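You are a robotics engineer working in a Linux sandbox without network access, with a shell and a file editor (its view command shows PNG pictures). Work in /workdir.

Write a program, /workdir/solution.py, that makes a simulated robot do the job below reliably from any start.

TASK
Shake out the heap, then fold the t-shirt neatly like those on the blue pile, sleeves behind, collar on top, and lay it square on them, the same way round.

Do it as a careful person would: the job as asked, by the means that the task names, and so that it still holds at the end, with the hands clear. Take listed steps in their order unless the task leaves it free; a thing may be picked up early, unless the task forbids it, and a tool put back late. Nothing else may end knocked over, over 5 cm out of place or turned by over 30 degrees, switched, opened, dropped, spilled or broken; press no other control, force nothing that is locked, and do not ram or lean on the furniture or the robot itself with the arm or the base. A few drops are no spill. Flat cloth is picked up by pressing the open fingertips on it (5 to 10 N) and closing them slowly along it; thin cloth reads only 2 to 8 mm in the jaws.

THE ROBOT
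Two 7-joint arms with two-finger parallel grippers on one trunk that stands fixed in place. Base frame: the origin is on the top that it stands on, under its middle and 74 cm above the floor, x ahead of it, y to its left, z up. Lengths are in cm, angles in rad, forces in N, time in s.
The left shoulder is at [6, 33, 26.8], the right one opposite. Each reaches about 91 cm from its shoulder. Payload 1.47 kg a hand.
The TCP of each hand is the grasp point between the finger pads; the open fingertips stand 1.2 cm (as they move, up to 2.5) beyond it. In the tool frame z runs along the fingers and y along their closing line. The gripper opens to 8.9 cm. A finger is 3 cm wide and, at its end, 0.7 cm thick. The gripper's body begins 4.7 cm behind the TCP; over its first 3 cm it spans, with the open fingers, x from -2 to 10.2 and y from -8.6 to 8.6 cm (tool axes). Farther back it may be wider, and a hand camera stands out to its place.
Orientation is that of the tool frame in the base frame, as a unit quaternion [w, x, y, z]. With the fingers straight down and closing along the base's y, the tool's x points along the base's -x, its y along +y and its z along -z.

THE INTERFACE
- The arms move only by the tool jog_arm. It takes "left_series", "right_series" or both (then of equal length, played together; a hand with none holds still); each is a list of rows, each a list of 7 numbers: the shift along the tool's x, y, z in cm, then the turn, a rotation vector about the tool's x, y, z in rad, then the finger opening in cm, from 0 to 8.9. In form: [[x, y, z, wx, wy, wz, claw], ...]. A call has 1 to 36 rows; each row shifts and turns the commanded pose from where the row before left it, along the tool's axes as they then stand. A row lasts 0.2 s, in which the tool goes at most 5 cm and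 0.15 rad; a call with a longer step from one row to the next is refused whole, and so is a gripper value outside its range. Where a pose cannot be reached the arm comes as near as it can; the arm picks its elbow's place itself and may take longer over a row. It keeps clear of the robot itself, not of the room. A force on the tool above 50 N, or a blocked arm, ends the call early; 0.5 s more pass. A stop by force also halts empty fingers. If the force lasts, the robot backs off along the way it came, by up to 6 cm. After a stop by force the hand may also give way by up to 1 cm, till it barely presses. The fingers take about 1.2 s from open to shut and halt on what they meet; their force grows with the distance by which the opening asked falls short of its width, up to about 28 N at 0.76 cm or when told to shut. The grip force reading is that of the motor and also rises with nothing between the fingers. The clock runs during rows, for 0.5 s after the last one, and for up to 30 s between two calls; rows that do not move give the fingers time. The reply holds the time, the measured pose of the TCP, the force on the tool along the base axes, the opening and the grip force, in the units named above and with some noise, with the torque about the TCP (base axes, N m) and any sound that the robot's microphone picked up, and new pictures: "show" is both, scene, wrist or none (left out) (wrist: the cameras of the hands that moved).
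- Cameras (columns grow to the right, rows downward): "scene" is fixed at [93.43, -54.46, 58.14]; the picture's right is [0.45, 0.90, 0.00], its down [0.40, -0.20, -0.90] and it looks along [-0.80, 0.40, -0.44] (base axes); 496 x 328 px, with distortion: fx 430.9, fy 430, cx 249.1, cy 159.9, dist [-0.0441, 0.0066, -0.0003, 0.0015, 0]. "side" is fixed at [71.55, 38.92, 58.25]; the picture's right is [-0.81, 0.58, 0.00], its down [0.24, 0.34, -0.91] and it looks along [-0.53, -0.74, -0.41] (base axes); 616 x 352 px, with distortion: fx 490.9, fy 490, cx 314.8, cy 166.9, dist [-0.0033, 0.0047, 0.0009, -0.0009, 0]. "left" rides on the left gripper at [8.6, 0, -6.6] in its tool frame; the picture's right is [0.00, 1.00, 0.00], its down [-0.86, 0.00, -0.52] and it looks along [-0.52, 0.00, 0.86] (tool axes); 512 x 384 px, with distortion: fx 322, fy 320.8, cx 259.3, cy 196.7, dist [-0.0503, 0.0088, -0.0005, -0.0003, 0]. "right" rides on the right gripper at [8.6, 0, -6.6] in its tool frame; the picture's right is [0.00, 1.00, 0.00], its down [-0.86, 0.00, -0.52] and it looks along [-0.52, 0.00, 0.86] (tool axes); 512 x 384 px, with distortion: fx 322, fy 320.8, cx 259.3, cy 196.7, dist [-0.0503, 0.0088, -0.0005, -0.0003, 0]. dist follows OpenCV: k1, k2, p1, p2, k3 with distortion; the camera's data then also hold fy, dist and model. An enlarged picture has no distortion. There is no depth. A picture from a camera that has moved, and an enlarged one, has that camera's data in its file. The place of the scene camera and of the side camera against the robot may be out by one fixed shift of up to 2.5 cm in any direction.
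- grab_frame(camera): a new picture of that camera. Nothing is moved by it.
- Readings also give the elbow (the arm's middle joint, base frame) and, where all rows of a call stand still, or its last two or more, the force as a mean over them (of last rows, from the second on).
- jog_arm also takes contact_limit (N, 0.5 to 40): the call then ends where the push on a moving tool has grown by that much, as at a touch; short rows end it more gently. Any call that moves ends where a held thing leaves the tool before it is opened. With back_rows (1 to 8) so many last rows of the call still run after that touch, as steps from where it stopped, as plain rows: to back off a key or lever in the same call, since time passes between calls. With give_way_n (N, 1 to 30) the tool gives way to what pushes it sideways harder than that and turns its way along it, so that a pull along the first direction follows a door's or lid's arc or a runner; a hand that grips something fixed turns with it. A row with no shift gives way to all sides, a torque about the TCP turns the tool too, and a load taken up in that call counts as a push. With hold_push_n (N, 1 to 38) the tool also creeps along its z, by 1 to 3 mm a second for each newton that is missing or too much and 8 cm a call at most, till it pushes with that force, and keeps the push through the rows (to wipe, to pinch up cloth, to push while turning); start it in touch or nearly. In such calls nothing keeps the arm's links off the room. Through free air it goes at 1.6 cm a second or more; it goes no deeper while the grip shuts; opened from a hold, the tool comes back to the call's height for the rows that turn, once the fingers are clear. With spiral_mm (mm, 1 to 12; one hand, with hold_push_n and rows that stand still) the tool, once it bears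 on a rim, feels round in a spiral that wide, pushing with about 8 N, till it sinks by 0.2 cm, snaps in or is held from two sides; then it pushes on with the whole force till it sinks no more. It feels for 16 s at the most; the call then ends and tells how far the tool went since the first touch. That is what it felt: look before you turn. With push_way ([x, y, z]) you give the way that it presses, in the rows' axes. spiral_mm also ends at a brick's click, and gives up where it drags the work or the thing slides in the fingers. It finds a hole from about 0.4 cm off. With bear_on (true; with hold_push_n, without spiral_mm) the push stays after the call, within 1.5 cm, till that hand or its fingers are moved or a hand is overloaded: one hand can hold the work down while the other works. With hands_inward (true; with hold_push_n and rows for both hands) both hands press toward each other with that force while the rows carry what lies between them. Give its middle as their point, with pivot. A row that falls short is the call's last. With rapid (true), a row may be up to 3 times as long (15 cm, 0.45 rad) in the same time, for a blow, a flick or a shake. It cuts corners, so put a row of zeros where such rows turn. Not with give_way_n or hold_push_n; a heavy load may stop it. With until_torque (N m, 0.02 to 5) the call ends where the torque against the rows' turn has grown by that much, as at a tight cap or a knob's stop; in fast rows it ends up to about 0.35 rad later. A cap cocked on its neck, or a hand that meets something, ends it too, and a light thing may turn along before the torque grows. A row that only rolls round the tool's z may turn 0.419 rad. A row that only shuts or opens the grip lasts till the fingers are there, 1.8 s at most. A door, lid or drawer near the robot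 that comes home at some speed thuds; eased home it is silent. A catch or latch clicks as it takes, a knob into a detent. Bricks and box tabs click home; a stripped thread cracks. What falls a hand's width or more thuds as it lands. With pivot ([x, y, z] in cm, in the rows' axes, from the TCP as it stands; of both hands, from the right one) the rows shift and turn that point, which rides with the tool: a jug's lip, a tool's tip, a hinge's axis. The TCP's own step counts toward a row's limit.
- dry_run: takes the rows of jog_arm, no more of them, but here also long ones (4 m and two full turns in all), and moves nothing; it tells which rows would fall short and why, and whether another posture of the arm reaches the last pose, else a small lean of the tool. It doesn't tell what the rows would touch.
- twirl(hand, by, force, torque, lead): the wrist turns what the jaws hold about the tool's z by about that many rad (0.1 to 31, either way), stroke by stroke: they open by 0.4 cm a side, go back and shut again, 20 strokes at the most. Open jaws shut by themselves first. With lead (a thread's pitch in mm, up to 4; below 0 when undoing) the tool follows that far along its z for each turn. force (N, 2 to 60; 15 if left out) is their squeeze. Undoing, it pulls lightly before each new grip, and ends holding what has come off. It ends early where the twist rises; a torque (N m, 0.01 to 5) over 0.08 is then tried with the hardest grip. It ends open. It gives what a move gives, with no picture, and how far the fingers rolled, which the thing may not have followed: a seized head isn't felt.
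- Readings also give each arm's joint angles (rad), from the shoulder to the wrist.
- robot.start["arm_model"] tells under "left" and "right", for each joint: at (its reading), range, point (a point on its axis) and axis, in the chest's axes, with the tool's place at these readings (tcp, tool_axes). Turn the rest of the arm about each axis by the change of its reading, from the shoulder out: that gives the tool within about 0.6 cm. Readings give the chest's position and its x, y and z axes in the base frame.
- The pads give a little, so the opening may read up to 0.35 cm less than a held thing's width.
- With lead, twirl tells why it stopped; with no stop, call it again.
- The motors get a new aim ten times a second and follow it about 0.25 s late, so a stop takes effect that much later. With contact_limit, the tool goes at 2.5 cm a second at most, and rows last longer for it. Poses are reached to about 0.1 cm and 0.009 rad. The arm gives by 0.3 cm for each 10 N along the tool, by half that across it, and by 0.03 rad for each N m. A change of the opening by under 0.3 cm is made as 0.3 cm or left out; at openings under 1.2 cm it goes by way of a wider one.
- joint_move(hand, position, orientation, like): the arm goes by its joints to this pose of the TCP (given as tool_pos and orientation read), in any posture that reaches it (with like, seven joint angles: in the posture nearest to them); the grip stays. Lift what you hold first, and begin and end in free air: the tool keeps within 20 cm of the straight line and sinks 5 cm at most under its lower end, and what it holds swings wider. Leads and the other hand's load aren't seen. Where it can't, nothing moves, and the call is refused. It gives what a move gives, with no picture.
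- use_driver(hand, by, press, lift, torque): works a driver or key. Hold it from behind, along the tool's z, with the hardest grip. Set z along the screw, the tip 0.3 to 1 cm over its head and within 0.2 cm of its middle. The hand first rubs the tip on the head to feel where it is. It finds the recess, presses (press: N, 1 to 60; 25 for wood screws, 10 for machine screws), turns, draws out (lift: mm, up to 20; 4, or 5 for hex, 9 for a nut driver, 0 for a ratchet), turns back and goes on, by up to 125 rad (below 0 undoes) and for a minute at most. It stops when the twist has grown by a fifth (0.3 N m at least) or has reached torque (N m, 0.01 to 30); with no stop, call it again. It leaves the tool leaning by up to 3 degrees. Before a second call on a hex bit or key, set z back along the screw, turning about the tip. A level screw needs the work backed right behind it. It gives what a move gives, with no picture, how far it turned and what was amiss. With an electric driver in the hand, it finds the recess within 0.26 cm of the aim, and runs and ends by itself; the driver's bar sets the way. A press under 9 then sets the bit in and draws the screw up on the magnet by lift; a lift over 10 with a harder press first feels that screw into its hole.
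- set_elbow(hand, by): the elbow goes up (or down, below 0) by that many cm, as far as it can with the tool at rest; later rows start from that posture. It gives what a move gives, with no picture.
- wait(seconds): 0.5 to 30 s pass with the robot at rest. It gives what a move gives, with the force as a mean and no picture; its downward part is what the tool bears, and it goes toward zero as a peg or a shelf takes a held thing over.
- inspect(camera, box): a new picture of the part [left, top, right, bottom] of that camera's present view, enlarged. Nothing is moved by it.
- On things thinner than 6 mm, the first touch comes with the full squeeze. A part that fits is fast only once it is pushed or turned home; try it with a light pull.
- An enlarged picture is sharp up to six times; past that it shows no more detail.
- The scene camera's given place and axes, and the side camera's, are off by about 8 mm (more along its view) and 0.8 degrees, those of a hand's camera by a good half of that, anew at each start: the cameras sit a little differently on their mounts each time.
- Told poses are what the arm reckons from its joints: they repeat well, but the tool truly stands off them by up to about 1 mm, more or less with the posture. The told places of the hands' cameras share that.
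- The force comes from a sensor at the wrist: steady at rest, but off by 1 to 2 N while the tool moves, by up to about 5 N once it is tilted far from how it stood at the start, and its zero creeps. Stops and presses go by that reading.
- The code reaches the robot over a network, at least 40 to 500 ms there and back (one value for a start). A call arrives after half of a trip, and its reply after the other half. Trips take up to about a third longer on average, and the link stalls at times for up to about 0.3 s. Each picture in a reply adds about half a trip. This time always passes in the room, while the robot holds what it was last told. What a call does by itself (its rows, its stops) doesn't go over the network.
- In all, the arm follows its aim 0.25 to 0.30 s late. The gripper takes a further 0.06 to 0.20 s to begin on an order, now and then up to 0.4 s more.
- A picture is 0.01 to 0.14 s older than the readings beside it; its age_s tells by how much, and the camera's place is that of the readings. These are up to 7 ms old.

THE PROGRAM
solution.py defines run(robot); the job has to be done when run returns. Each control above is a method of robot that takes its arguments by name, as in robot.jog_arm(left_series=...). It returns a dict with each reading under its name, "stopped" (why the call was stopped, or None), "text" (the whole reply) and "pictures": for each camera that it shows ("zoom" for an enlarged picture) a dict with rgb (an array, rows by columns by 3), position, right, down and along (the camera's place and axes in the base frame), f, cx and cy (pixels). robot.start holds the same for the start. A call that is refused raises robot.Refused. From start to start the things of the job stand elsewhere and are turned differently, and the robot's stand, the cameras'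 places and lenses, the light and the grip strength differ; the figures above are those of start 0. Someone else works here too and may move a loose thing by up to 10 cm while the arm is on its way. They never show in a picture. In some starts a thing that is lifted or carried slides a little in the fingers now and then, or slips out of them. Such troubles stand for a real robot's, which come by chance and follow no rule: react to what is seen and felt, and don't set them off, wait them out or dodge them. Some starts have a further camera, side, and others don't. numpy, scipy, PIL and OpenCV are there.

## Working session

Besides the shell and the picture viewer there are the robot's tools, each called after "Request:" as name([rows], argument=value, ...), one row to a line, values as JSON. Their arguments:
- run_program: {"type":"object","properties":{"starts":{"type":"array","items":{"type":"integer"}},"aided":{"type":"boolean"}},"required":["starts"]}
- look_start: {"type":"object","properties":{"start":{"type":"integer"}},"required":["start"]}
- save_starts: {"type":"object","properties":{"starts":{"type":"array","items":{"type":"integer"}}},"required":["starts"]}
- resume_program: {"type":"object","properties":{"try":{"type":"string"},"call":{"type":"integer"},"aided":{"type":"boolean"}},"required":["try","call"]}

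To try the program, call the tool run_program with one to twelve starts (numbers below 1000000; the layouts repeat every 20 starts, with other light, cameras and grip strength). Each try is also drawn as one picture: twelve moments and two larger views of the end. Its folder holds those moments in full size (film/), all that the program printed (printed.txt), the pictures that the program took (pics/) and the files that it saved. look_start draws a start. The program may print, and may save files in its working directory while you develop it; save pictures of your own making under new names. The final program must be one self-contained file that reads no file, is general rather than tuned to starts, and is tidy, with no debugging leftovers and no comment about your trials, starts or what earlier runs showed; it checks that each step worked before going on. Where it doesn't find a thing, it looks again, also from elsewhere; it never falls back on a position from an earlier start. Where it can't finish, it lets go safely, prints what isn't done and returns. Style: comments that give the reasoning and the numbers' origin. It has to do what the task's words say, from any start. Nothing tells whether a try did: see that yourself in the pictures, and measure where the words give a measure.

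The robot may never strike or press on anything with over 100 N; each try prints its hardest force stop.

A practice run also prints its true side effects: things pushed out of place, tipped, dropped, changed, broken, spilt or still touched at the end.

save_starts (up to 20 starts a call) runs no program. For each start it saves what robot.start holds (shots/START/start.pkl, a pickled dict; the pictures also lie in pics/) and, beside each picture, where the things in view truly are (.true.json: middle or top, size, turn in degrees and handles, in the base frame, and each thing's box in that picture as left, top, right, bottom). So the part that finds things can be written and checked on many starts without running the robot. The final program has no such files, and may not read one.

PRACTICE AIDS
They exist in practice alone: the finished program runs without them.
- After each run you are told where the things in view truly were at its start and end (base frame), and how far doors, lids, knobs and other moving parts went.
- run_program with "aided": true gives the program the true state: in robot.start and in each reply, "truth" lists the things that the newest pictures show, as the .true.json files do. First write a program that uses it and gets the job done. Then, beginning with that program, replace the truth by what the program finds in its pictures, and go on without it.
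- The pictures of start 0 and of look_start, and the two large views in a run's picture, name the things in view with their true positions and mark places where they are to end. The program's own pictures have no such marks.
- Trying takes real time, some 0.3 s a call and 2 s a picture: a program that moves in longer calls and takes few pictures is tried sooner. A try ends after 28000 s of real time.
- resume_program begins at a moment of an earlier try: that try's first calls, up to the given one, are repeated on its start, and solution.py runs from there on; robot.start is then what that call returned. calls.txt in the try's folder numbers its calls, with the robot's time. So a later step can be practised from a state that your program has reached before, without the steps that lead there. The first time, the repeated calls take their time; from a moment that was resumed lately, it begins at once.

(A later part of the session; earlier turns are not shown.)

View /workdir/v/all_scene.jpg

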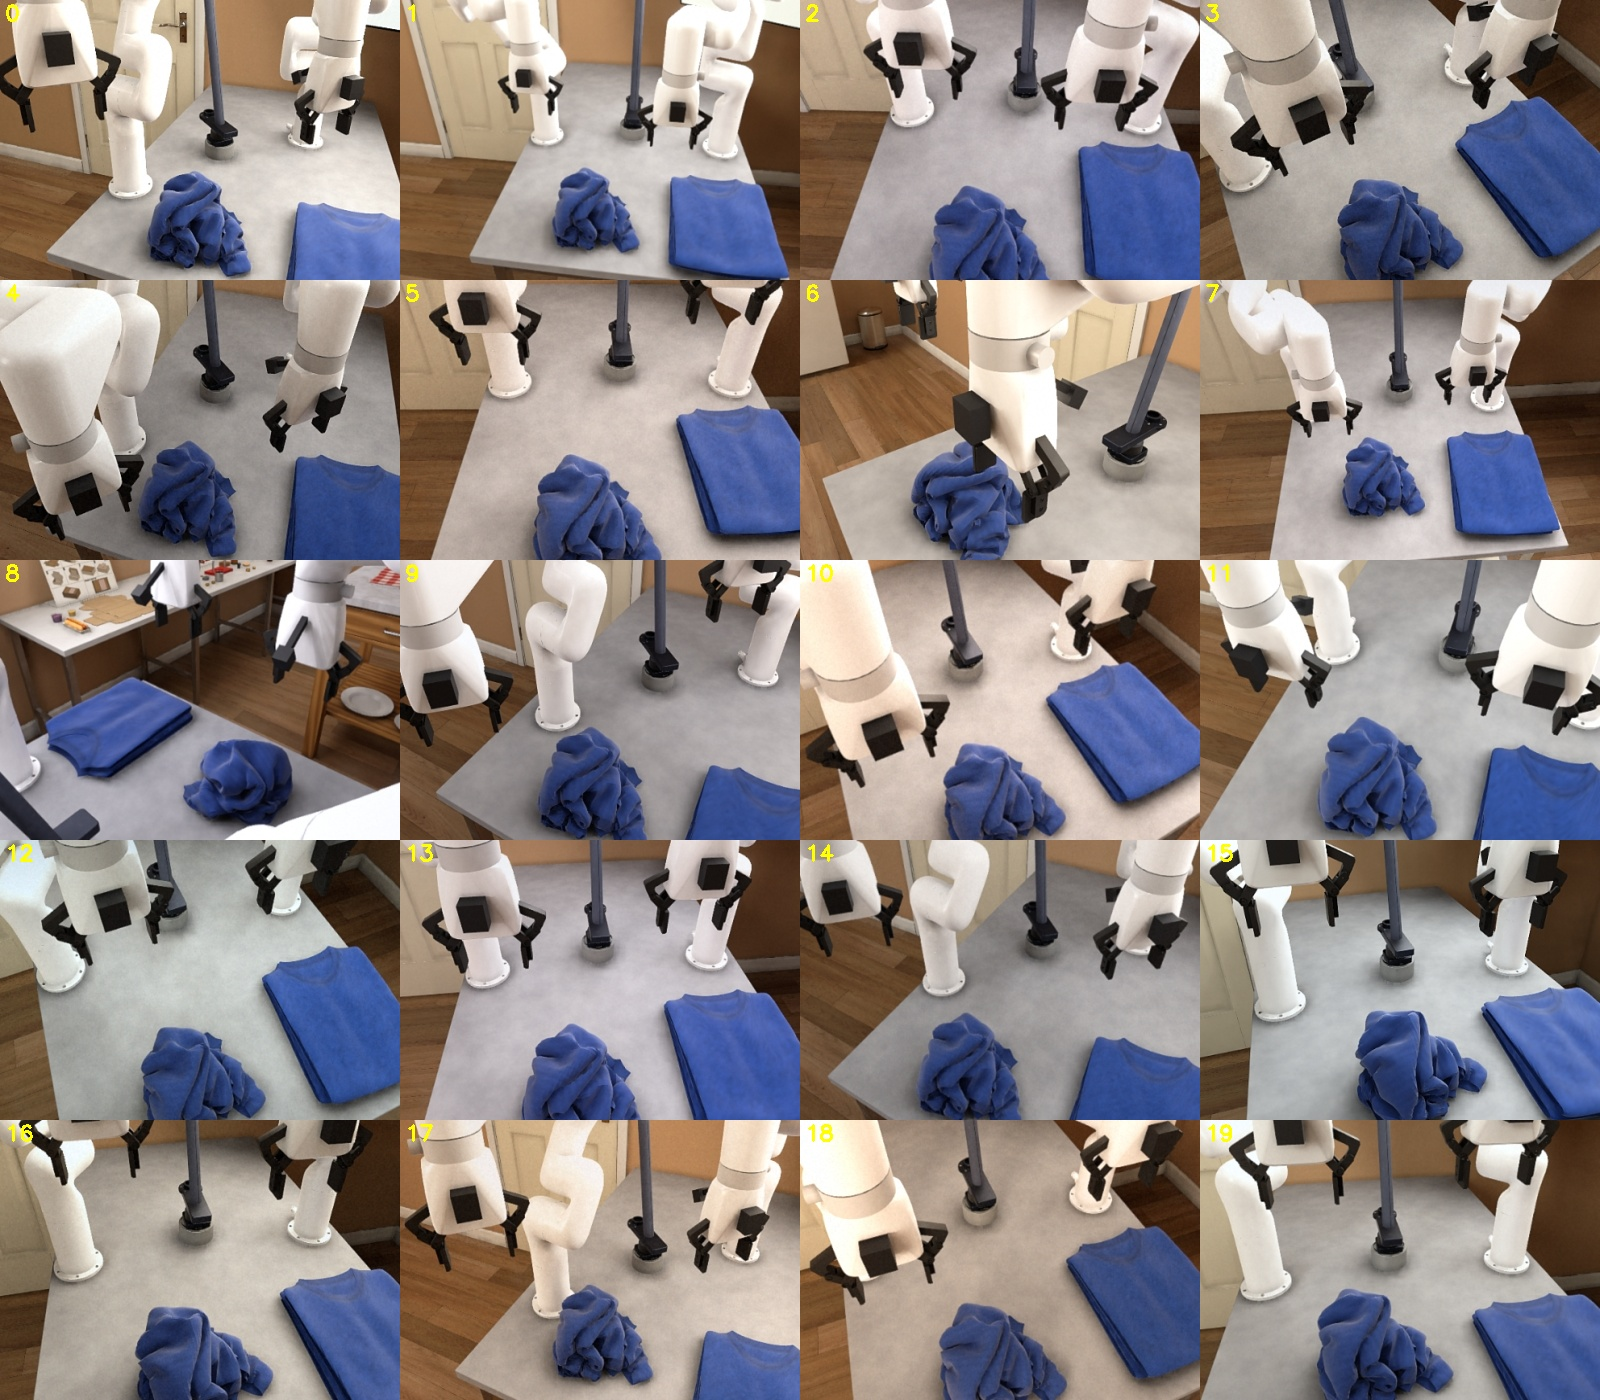

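View /workdir/v/all_left.jpg

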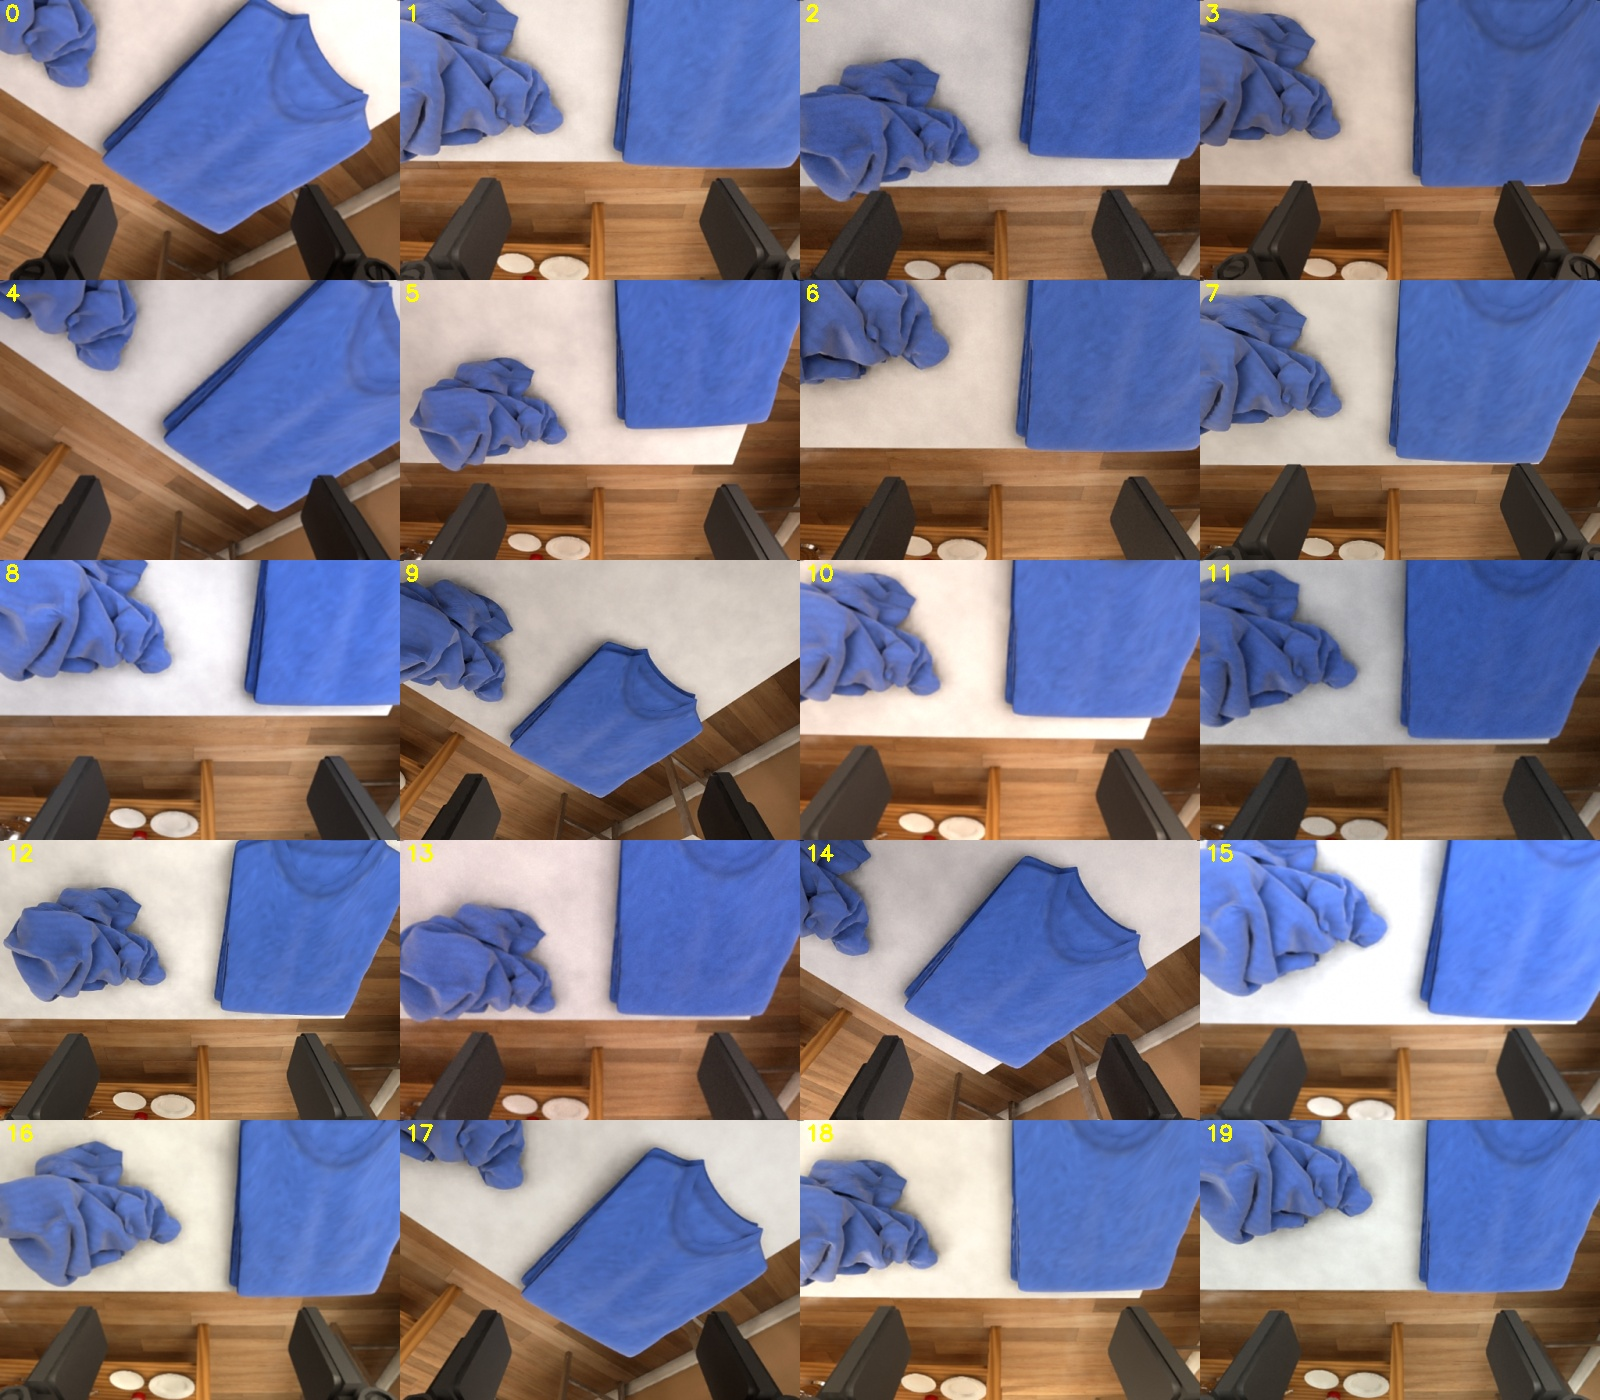

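View /workdir/v/all_side.jpg

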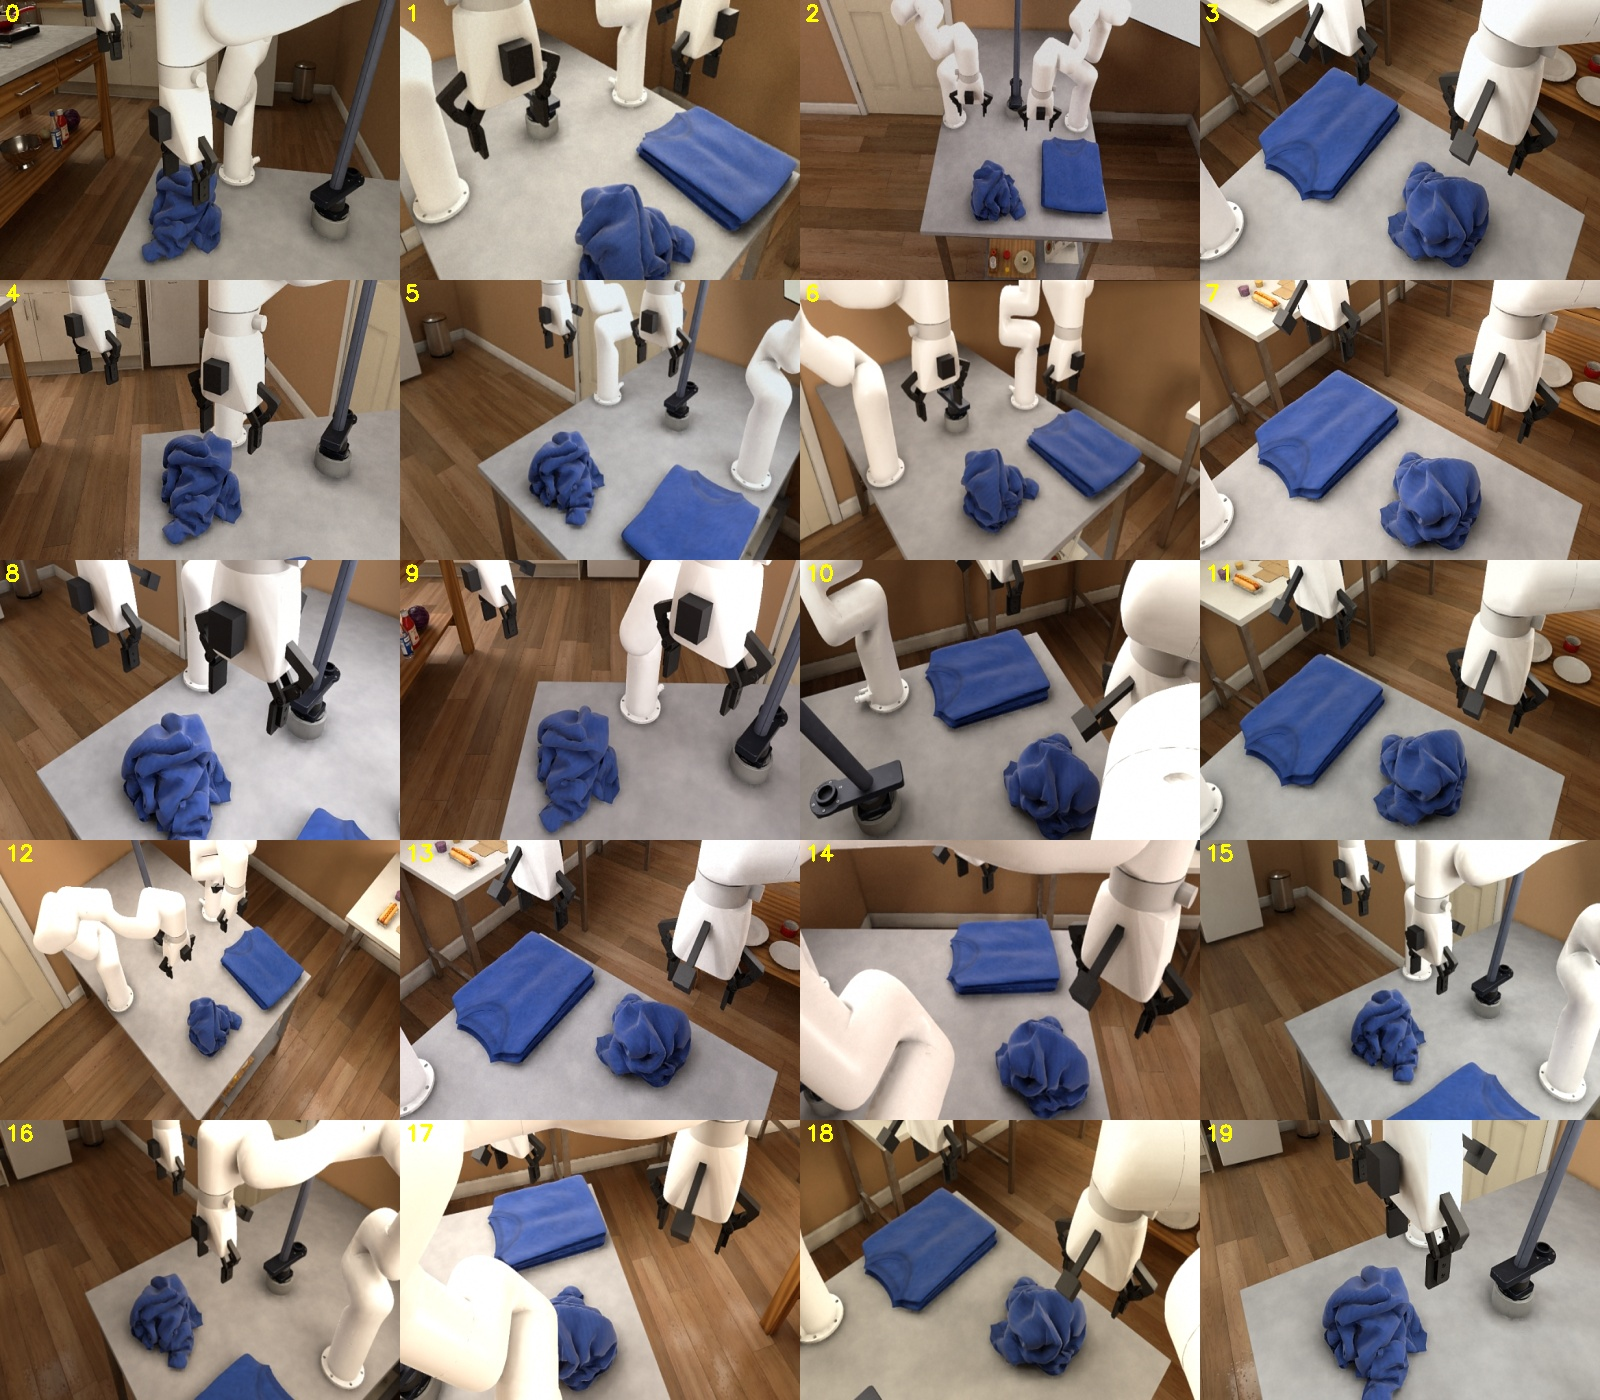

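```bash
which gcc g++ cc clang tcc rustc go; python3 --version; python3 -c "
import pkgutil; print(sorted(m.name for m in pkgutil.iter_modules() if not m.name.startswith('_'))[:400])" | tr -d "'" | cut -c1-3000; df -h /workdir /tmp; lscpu | head -20
```

```text
Python 3.13.15
[OpenGL, PIL, abc, absl, antigravity, argparse, array, ast, asyncio, base64, bdb, binascii, bisect, bz2, cProfile, calendar, cmath, cmd, code, codecs, codeop, collections, colorsys, compileall, concurrent, configparser, contextlib, contextvars, copy, copyreg, csv, ctypes, curses, cv2, dataclasses, datetime, dbm, decimal, difflib, dis, doctest, email, encodings, ensurepip, enum, etils, fcntl, filecmp, fileinput, fnmatch, fractions, fsspec, ftplib, functools, genericpath, getopt, getpass, gettext, glfw, glob, graphlib, grp, gzip, hashlib, heapq, hmac, html, http, idlelib, imaplib, importlib, importlib_resources, inspect, io, ipaddress, json, keyword, linecache, locale, logging, lzma, mailbox, math, mimetypes, mmap, modulefinder, mujoco, multiprocessing, netrc, ntpath, nturl2path, numbers, numpy, opcode, operator, optparse, os, pathlib, pdb, pickle, pickletools, pkgutil, platform, plistlib, poplib, posixpath, pprint, profile, pstats, pty, py_compile, pyclbr, pydoc, pydoc_data, pyexpat, queue, quopri, random, re, readline, reprlib, resource, rlcompleter, robot_link, runpy, sched, scipy, secrets, select, selectors, shelve, shlex, shutil, signal, site, smtplib, socket, socketserver, sqlite3, sre_compile, sre_constants, sre_parse, ssl, stat, statistics, string, stringprep, struct, subprocess, symtable, sysconfig, syslog, tabnanny, tarfile, tempfile, termios, test, textwrap, this, threading, timeit, tkinter, token, tokenize, tomllib, trace, traceback, tracemalloc, tty, turtle, turtledemo, types, typing, typing_extensions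, unicodedata, unittest, urllib, uuid, venv, warnings, wave, weakref, webbrowser, wsgiref, xml, xmlrpc, xxlimited, xxlimited_35, xxsubtype, zipapp, zipfile, zipimport, zipp, zlib, zoneinfo]
Filesystem      Size  Used Avail Use% Mounted on
/dev/vda        252G  1.4G   80G   2% /
/dev/vda        252G  1.4G   80G   2% /which: no gcc in (/usr/local/sbin:/usr/local/bin:/usr/sbin:/usr/bin:/sbin:/bin)
which: no g++ in (/usr/local/sbin:/usr/local/bin:/usr/sbin:/usr/bin:/sbin:/bin)
which: no cc in (/usr/local/sbin:/usr/local/bin:/usr/sbin:/usr/bin:/sbin:/bin)
which: no clang in (/usr/local/sbin:/usr/local/bin:/usr/sbin:/usr/bin:/sbin:/bin)
which: no tcc in (/usr/local/sbin:/usr/local/bin:/usr/sbin:/usr/bin:/sbin:/bin)
which: no rustc in (/usr/local/sbin:/usr/local/bin:/usr/sbin:/usr/bin:/sbin:/bin)
which: no go in (/usr/local/sbin:/usr/local/bin:/usr/sbin:/usr/bin:/sbin:/bin)
bash: lscpu: command not found
```

```bash
cd /workdir; cat > tools.py <<'EOF'
import numpy as np, cv2, json, pickle, glob
def load(png):
    j=json.load(open(png[:-4]+'.json')); p={k:(np.array(v,float) if isinstance(v,list) else v) for k,v in j.items()}
    p['rgb']=cv2.imread(png)[:,:,::-1].copy(); return p
def project(p,P):
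    P=np.asarray(P,float); d=P-p['position']
    z=d@p['along']; zz=np.where(z>1e-3,z,np.nan); x=d@p['right']/zz; y=d@p['down']/zz
    k=p.get('dist'); 
    if k is not None:
        r2=x*x+y*y; g=1+k[0]*r2+k[1]*r2*r2+k[4]*r2**3
        bad=r2>2.5
        x,y=x*g+2*k[2]*x*y+k[3]*(r2+2*x*x), y*g+k[2]*(r2+2*y*y)+2*k[3]*x*y
        x=np.where(bad,np.nan,x)
    return np.stack([p['cx']+p['f']*x,p['cy']+p.get('fy',p['f'])*y],-1)
def ortho(p,x0=-30,x1=100,y0=-75,y1=75,s=4,z=0):
    xs=x1-(np.arange(int((x1-x0)*s))+.5)/s; ys=y1-(np.arange(int((y1-y0)*s))+.5)/s
    X,Y=np.meshgrid(xs,ys,indexing='ij'); uv=np.nan_to_num(project(p,np.stack([X,Y,np.full_like(X,z)],-1)),nan=-9).astype(np.float32)
    return cv2.remap(p['rgb'],uv[...,0],uv[...,1],cv2.INTER_LINEAR)
def grid(im,x0=-30,x1=100,y0=-75,y1=75,s=4):
    im=im.copy(); o=im.copy()
    for x in range(int(np.ceil(x0/10))*10,int(x1)+1,10):
        r=int((x1-x)*s); cv2.line(o,(0,r),(im.shape[1],r),(0,255,0),1); cv2.putText(im,str(x),(2,r-2),0,.35,(255,255,0),1)
    for y in range(int(np.ceil(y0/10))*10,int(y1)+1,10):
        c=int((y1-y)*s); cv2.line(o,(c,0),(c,im.shape[0]),(0,255,0),1); cv2.putText(im,str(y),(c+2,10),0,.35,(255,255,0),1)
    return cv2.addWeighted(im,.75,o,.25,0)
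def save(name,im): cv2.imwrite(name,np.ascontiguousarray(im[:,:,::-1]))
def montage(ims,cols,size=None,labels=None):
    size=size or ims[0].shape[1::-1]; out=[]
    for i,im in enumerate(ims):
        if im.ndim==2: im=np.dstack([im]*3)
        k=min(size[0]/im.shape[1],size[1]/im.shape[0]); r=cv2.resize(im,(int(im.shape[1]*k),int(im.shape[0]*k)),interpolation=cv2.INTER_AREA if k<1 else cv2.INTER_CUBIC)
        t=np.zeros((size[1],size[0],3),np.uint8); t[:r.shape[0],:r.shape[1]]=r
        if labels is not None: cv2.putText(t,str(labels[i]),(4,16),0,.5,(0,0,0),3); cv2.putText(t,str(labels[i]),(4,16),0,.5,(255,255,0),1)
        out.append(t)
    while len(out)%cols: out.append(np.zeros_like(out[0]))
    return np.vstack([np.hstack(out[i:i+cols]) for i in range(0,len(out),cols)])
EOF
python3 -c "
from tools import *
ims=[]
for s,c in [(2,'side'),(7,'scene'),(0,'scene'),(9,'side')]:
    ims.append(grid(ortho(load(f'shots/{s}/pics/000_{c}.png'))))
save('v/o.jpg',montage(ims,2))
"
```

```text
(no output)
```

View /workdir/v/o.jpg

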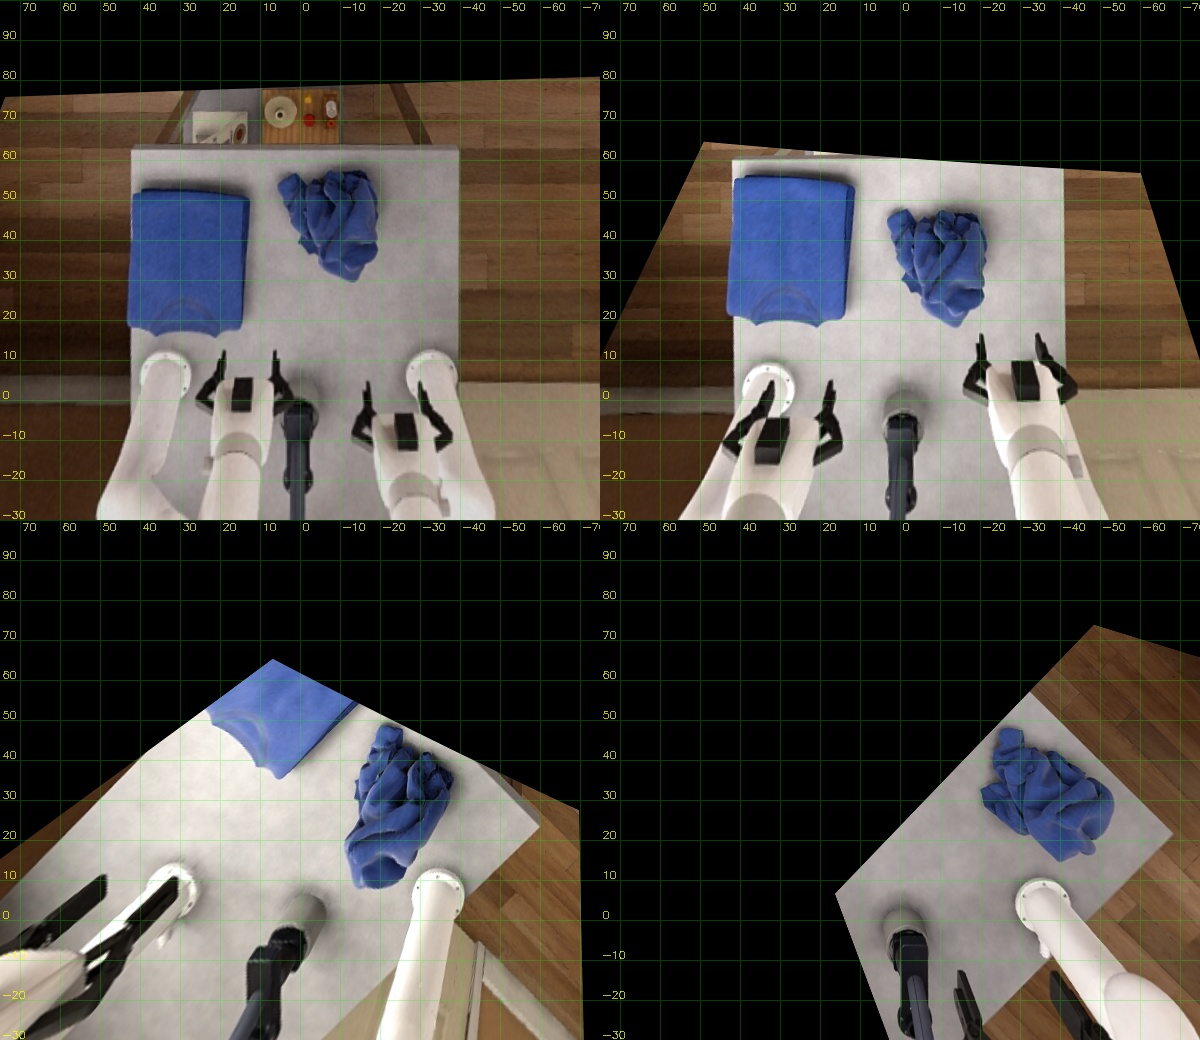

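```bash
mkdir -p /workdir/dev; cd /workdir/dev; cat > base.py <<'EOF'
import time
import numpy as np
import cv2
from scipy import ndimage, optimize
from scipy.spatial.transform import Rotation

HANDS = ("left", "right")
UP = np.array([0.0, 0.0, 1.0])
OPEN = 8.9
CAM_AT = np.array([8.6, 0.0, -6.6])
CAM_TILT = np.arctan2(0.52, 0.86)


def unit(v):
    v = np.asarray(v, float)
    return v / (np.linalg.norm(v) + 1e-12)


def heading(a):
    return np.array([np.cos(a), np.sin(a), 0.0])


def turn(axis, angle):
    return Rotation.from_rotvec(unit(axis) * angle).as_matrix()


def frame(z, x):
    z = unit(z)
    x = unit(np.asarray(x, float) - z * np.dot(x, z))
    return np.column_stack([x, np.cross(z, x), z])


def hand_frame(yaw, pitch=0.0):
    """Fingers down, camera on the side yaw, then fingers raised toward that side by pitch."""
    h = heading(yaw)
    return frame(np.sin(pitch) * h - np.cos(pitch) * UP, np.cos(pitch) * h + np.sin(pitch) * UP)


def quat(R):
    x, y, z, w = Rotation.from_matrix(R).as_quat()
    return [float(w), float(x), float(y), float(z)]


class Arm:
    def __init__(self, model, chest):
        self.at = np.array(model["at"])
        self.range = np.array(model["range"])
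        self.point = np.array(model["point"]) + chest
        self.axis = np.array([unit(a) for a in model["axis"]])
        self.tcp = np.array(model["tcp"]) + chest
        self.axes = np.array(model["tool_axes"]).T
        self.shoulder = self.point[0]

    def forward(self, q):
        R, t = np.eye(3), np.zeros(3)
        pts, axs = [], []
        for p, a, d in zip(self.point, self.axis, np.asarray(q) - self.at):
            pts.append(R @ p + t)
            axs.append(R @ a)
            K = np.array([[0, -a[2], a[1]], [a[2], 0, -a[0]], [-a[1], a[0], 0]])
            J = np.eye(3) + np.sin(d) * K + (1 - np.cos(d)) * K @ K
            t = t + R @ (p - J @ p)
            R = R @ J
        return R @ self.tcp + t, R @ self.axes, np.array(pts), np.array(axs)

    def solve(self, p, R, q, rounds=60):
        q = np.array(q, float)
        for _ in range(rounds):
            at, M, pts, axs = self.forward(q)
            err = np.r_[p - at, 30 * Rotation.from_matrix(R @ M.T).as_rotvec()]
            if np.linalg.norm(err) < 0.05:
                break
            J = np.vstack([np.cross(axs, at - pts).T, 30 * axs.T])
            step = J.T @ np.linalg.solve(J @ J.T + 4 * np.eye(6), err)
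            q = np.clip(q + step * min(1, 0.3 / np.abs(step).max()), self.range[:, 0] + 0.05, self.range[:, 1] - 0.05)
        return q, float(np.linalg.norm(err))


class Bot:
    def __init__(self, robot):
        self.robot = robot
        self.last = robot.start
        self.claw = {h: (OPEN if robot.start[h + "_opening"] > 8.5 else 0.0 if robot.start[h + "_opening"] < 1.5 else robot.start[h + "_opening"]) for h in HANDS}
        self.w0 = time.time()

    def note(self, reply):
        self.last = reply
        return reply

    def pos(self, h):
        return np.array(self.last[h + "_tool_pos"], float)

    def rot(self, h):
        w, x, y, z = self.last[h + "_orientation"]
        return Rotation.from_quat([x, y, z, w]).as_matrix()

    def log(self, *a):
        r = self.last
        print("[t %.1f w %.0f]" % (r["t"], time.time() - self.w0), *a, "|", *["%s %s o%.2f f%s" % (h[0], np.round(self.pos(h), 1).tolist(), r[h + "_opening"], r[h + "_force"]) for h in HANDS], r.get("stopped") or "", flush=True)

    def play(self, tracks, **kw):
        """tracks: hand -> list of (position, rotation, opening), one a row."""
        n = max(len(t) for t in tracks.values())
        for i in range(0, n, 36):
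            series = {}
            for h, track in tracks.items():
                track = list(track) + [track[-1]] * (n - len(track))
                p, R = self.pos(h), self.rot(h)
                rows = []
                for p1, R1, claw in track[i:i + 36]:
                    rows.append([*(R.T @ (p1 - p)), *Rotation.from_matrix(R.T @ R1).as_rotvec(), claw])
                    p, R = p1, R1
                    self.claw[h] = claw
                series[h + "_series"] = np.round(rows, 4).tolist()
            reply = self.note(self.robot.jog_arm(**series, **kw))
            if reply["stopped"]:
                break
        return reply

    def path(self, legs, speed=4.5, spin=0.135):
        """legs: list of dict hand -> (position, rotation, opening); None keeps; key 'n' sets least rows, 'v' speed."""
        hands = [h for h in HANDS if any(h in leg for leg in legs)]
        now = {h: (self.pos(h), self.rot(h), self.claw[h]) for h in hands}
        tracks = {h: [] for h in hands}
        for leg in legs:
            goal, n = {}, leg.get("n", 1)
            for h in hands:
                want = tuple(leg.get(h, ())) + (None,) * 3
                goal[h] = [old if new is None else new for old, new in zip(now[h], want)]
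                goal[h][0] = np.asarray(goal[h][0], float)
                w = Rotation.from_matrix(now[h][1].T @ goal[h][1]).magnitude()
                n = max(n, np.linalg.norm(goal[h][0] - now[h][0]) / leg.get("v", speed), w / leg.get("w", spin))
            n = int(np.ceil(n - 1e-6))
            for h in hands:
                (p0, R0, c0), (p1, R1, c1) = now[h], goal[h]
                w = Rotation.from_matrix(R0.T @ R1).as_rotvec()
                for k in np.arange(1, n + 1) / n:
                    tracks[h].append((p0 + k * (p1 - p0), R0 @ Rotation.from_rotvec(k * w).as_matrix(), c0 + k * (c1 - c0) if leg.get("ramp") else c1))
            now = goal
        return tracks

    def go(self, *legs, speed=4.5, spin=0.135, **kw):
        return self.play(self.path(legs, speed, spin), **kw)

    def swing(self, h, p, R, like=None):
        kw = {} if like is None else {"like": [float(v) for v in like]}
        return self.note(self.robot.joint_move(hand=h, position=[float(v) for v in p], orientation=quat(R), **kw))

    def snap(self, cam):
        return self.robot.grab_frame(camera=cam)["pictures"][cam]

EOF
cat > e1.py <<'EOF'
def run(robot):
    b = Bot(robot)
    tr = {t["name"]: t for t in robot.start["truth"]}
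    c = np.array(tr["blue t-shirt"]["centre"])
    b.log("start")
    r = b.swing("left", [45, 20, 55], hand_frame(-0.3, CAM_TILT), [0.3, 0, 0, 1.6, 0, 1.2, 0]); b.log("swing", r["left_joint angles"]); print(r["text"])
    r = b.swing("right", [45, -15, 55], hand_frame(0.3, CAM_TILT), [0.3, 0, 0, 1.6, 0, 1.2, 0]); b.log("swing", r["right_joint angles"])
    p = b.snap("left"); b.log("snap")
    p = b.snap("right"); b.log("snap")
    R = hand_frame(0.3)
    b.go({"right": ([c[0] - 1, c[1] - 3, 20], R)}, {"right": ([c[0] - 1, c[1] - 3, 6], R), "v": 3}); b.log("down")
    r = b.go({"right": (None, None, 0)}); b.log("shut"); print(r["text"])
    b.go({"right": ([c[0] - 1, c[1] - 3, 50], R)}, {"right": ([45, -15, 90], hand_frame(0.3, 1.4))}, show="scene"); b.log("up", b.last["right_joint angles"])
    d = unit(np.array([45, -15, 0]) - [45, 50, 0])
    r = b.swing("left", [42, 45, 50], hand_frame(-1.5, 1.57 + CAM_TILT), None); b.log("swing", r["left_joint angles"])
    p = b.snap("left"); b.log("snap")
    b.note(robot.wait(seconds=2)); b.log("wait")
EOF
cat base.py e1.py > ../solution.py
```

```text
(no output)
```

Request:
run_program(starts=[1], aided=true)

```text
start 1: the program crashed; ended at 23 s after 8 calls; force stops 0; side effects: cook tee is still touched; picture: runs/002_start1/film.png
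truly, at the start (base frame, cm): blue t-shirt middle [46.9, -10.2, 4.4], its own corners (two of the hem, then the upper outer ends) [[56.3, -9.4, 0.5], [45.8, -12.1, 0.2], [55.1, 2.6, 1.2], [53.7, -16.3, 0.1]], the middle of its top edge [35.8, -6.8, 0.4], 12% lying open; folded blue t-shirt middle [42.9, 27.2, 2.9], turned 89.0 degrees; folded blue t-shirt middle [41.2, 27.0, 0.9], turned 86.0 degrees
truly, at the end (base frame, cm): blue t-shirt middle [51.0, -13.9, 81.2], its own corners (two of the hem, then the upper outer ends) [[58.4, -20.6, 78.7], [55.2, -17.0, 75.0], [54.0, -6.7, 65.1], [57.3, -19.1, 65.0]], the middle of its top edge [49.0, -11.1, 65.9], 9% lying open
0.421, -0.009, 1.723, -0.099, 1.304, 0.185] | l [45.0, 20.0, 55.0] o8.89 f[-0.1, 0.8, 0.9] r [45.0, -15.0, 55.0] o8.89 f[0.2, 0.0, -0.2] 
[t 8.2 w 8] snap | l [45.0, 20.0, 55.0] o8.89 f[-0.1, 0.8, 0.9] r [45.0, -15.0, 55.0] o8.89 f[0.2, 0.0, -0.2] 
[t 8.2 w 9] snap | l [45.0, 20.0, 55.0] o8.89 f[-0.1, 0.8, 0.9] r [45.0, -15.0, 55.0] o8.89 f[0.2, 0.0, -0.2] 
[t 13.2 w 20] down | l [45.0, 20.0, 55.0] o8.89 f[-0.2, 0.9, 0.9] r [46.1, -13.2, 6.1] o8.89 f[-0.1, -0.3, 2.6] 
[t 16.6 w 57] shut | l [45.0, 20.0, 55.0] o8.89 f[-0.1, 0.8, 1.0] r [46.0, -13.3, 6.1] o1.12 f[-0.1, 0.2, 2.1] 
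t: 16.6
left_tool_pos: [45.0, 19.98, 55.01]
left_orientation: [0.04, 0.952, -0.146, 0.266]
left_force: [-0.1, 0.8, 1.0]
left_mean force: [-0.16, 0.8, 0.86]
left_wrist_torque: [-0.05, 0.08, -0.08]
left_opening: 8.89
left_grip_force: 0.1
left_joint angles: [0.291, -0.482, 0.024, 1.772, 0.002, 1.307, 0.014]
left_elbow: [-2.6, 35.41, 55.2]
right_tool_pos: [46.03, -13.29, 6.06]
right_orientation: [0.0, 0.989, 0.15, 0.002]
right_force: [-0.1, 0.2, 2.1]
right_mean force: [-0.17, -0.15, 2.41]
right_wrist_torque: [0.04, 0.04, -0.02]
right_opening: 1.12
right_grip_force: 28.4
right_joint angles: [0.459, 0.202, -0.002, 2.334, 0.0, 0.602, 0.157]
right_elbow: [15.91, -28.09, 54.5]
right joints allow a turn about the tool's z of: [3.665, -3.316]
chest position: [0.01, -0.0, 26.8]
chest axes: [[1.0, 0.0, 0.0], [0.0, 1.0, 0.0], [0.0, 0.0, 1.0]]
[t 21.8 w 104] up [0.501, -0.183, 0.03, 0.937, -0.267, 1.014, 0.188] | l [45.0, 20.0, 55.0] o8.89 f[-0.2, 0.7, 0.8] r [45.1, -14.9, 89.8] o1.04 f[0.5, 0.1, -2.7] 
Traceback (most recent call last):
  File "solution.py", line 166, in run
    r = b.swing("left", [42, 45, 50], hand_frame(-1.5, 1.57 + CAM_TILT), None); b.log("swing", r["left_joint angles"])
  File "solution.py", line 147, in swing
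    return self.note(self.robot.joint_move(hand=h, position=[float(v) for v in p], orientation=quat(R), **kw))
                     ~~~~~~~~~~~~~~~~~~~~~^^^^^^^^^^^^^^^^^^^^^^^^^^^^^^^^^^^^^^^^^^^^^^^^^^^^^^^^^^^^^^^^^^^
Refused: it found no way there; nothing moved
```

```bash
cd /workdir; ls -R runs/002_start1; cat runs/002_start1/calls.txt | cut -c1-200; head -40 runs/002_start1/printed.txt
```

```text
runs/002_start1:
calls.txt
film
film.png
pics
printed.txt
solution.py

runs/002_start1/film:
00_0s.png
01_0s.png
02_8s.png
03_8s.png
04_8s.png
05_17s.png
06_17s.png
07_22s.png
08_22s.png
09_22s.png
10_23s.png
11_23s.png

runs/002_start1/pics:
000_left.json
000_left.png
000_right.json
000_right.png
000_scene.json
000_scene.png
000_side.json
000_side.png
004_left.json
004_left.png
005_right.json
005_right.png
009_scene.json
009_scene.png
1 4.1 s joint_move
2 8.2 s joint_move
3 8.7 s grab_frame
4 9.3 s grab_frame
5 13.2 s jog_arm
6 16.6 s jog_arm
7 21.8 s jog_arm
[t 0.0 w 0] start | l [45.0, 10.4, 27.5] o8.89 f[0.0, 0.0, 0.0] r [38.3, -26.0, 30.0] o8.89 f[0.0, 0.0, 0.0] 
[t 4.1 w 3] swing [0.291, -0.482, 0.024, 1.772, 0.002, 1.307, 0.014] | l [45.0, 20.0, 55.0] o8.89 f[-0.1, 0.8, 0.9] r [38.3, -26.0, 30.0] o8.89 f[0.2, 0.3, -0.2] 
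t: 4.1
left_tool_pos: [45.0, 19.98, 55.01]
left_orientation: [0.04, 0.952, -0.146, 0.266]
left_force: [-0.1, 0.8, 0.9]
left_wrist_torque: [-0.06, 0.08, -0.08]
left_opening: 8.89
left_grip_force: 0.1
left_joint angles: [0.291, -0.482, 0.024, 1.772, 0.002, 1.307, 0.014]
left_elbow: [-2.6, 35.41, 55.2]
right_tool_pos: [38.28, -26.0, 30.05]
right_orientation: [0.001, 0.0, 1.0, -0.001]
right_force: [0.2, 0.3, -0.2]
right_wrist_torque: [-0.05, 0.03, 0.0]
right_opening: 8.89
right_grip_force: 0.0
right_joint angles: [1.276, -0.784, -0.752, 2.278, -0.506, 1.503, -2.414]
right_elbow: [4.17, -51.19, 50.29]
chest position: [0.01, -0.0, 26.8]
chest axes: [[1.0, 0.0, 0.0], [0.0, 1.0, 0.0], [0.0, 0.0, 1.0]]
[t 8.2 w 6] swing [0.492, -0.421, -0.009, 1.723, -0.099, 1.304, 0.185] | l [45.0, 20.0, 55.0] o8.89 f[-0.1, 0.8, 0.9] r [45.0, -15.0, 55.0] o8.89 f[0.2, 0.0, -0.2] 
[t 8.2 w 8] snap | l [45.0, 20.0, 55.0] o8.89 f[-0.1, 0.8, 0.9] r [45.0, -15.0, 55.0] o8.89 f[0.2, 0.0, -0.2] 
[t 8.2 w 9] snap | l [45.0, 20.0, 55.0] o8.89 f[-0.1, 0.8, 0.9] r [45.0, -15.0, 55.0] o8.89 f[0.2, 0.0, -0.2] 
[t 13.2 w 20] down | l [45.0, 20.0, 55.0] o8.89 f[-0.2, 0.9, 0.9] r [46.1, -13.2, 6.1] o8.89 f[-0.1, -0.3, 2.6] 
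[t 16.6 w 57] shut | l [45.0, 20.0, 55.0] o8.89 f[-0.1, 0.8, 1.0] r [46.0, -13.3, 6.1] o1.12 f[-0.1, 0.2, 2.1] 
t: 16.6
left_tool_pos: [45.0, 19.98, 55.01]
left_orientation: [0.04, 0.952, -0.146, 0.266]
left_force: [-0.1, 0.8, 1.0]
left_mean force: [-0.16, 0.8, 0.86]
left_wrist_torque: [-0.05, 0.08, -0.08]
left_opening: 8.89
left_grip_force: 0.1
left_joint angles: [0.291, -0.482, 0.024, 1.772, 0.002, 1.307, 0.014]
left_elbow: [-2.6, 35.41, 55.2]
right_tool_pos: [46.03, -13.29, 6.06]
right_orientation: [0.0, 0.989, 0.15, 0.002]
right_force: [-0.1, 0.2, 2.1]
right_mean force: [-0.17, -0.15, 2.41]
```

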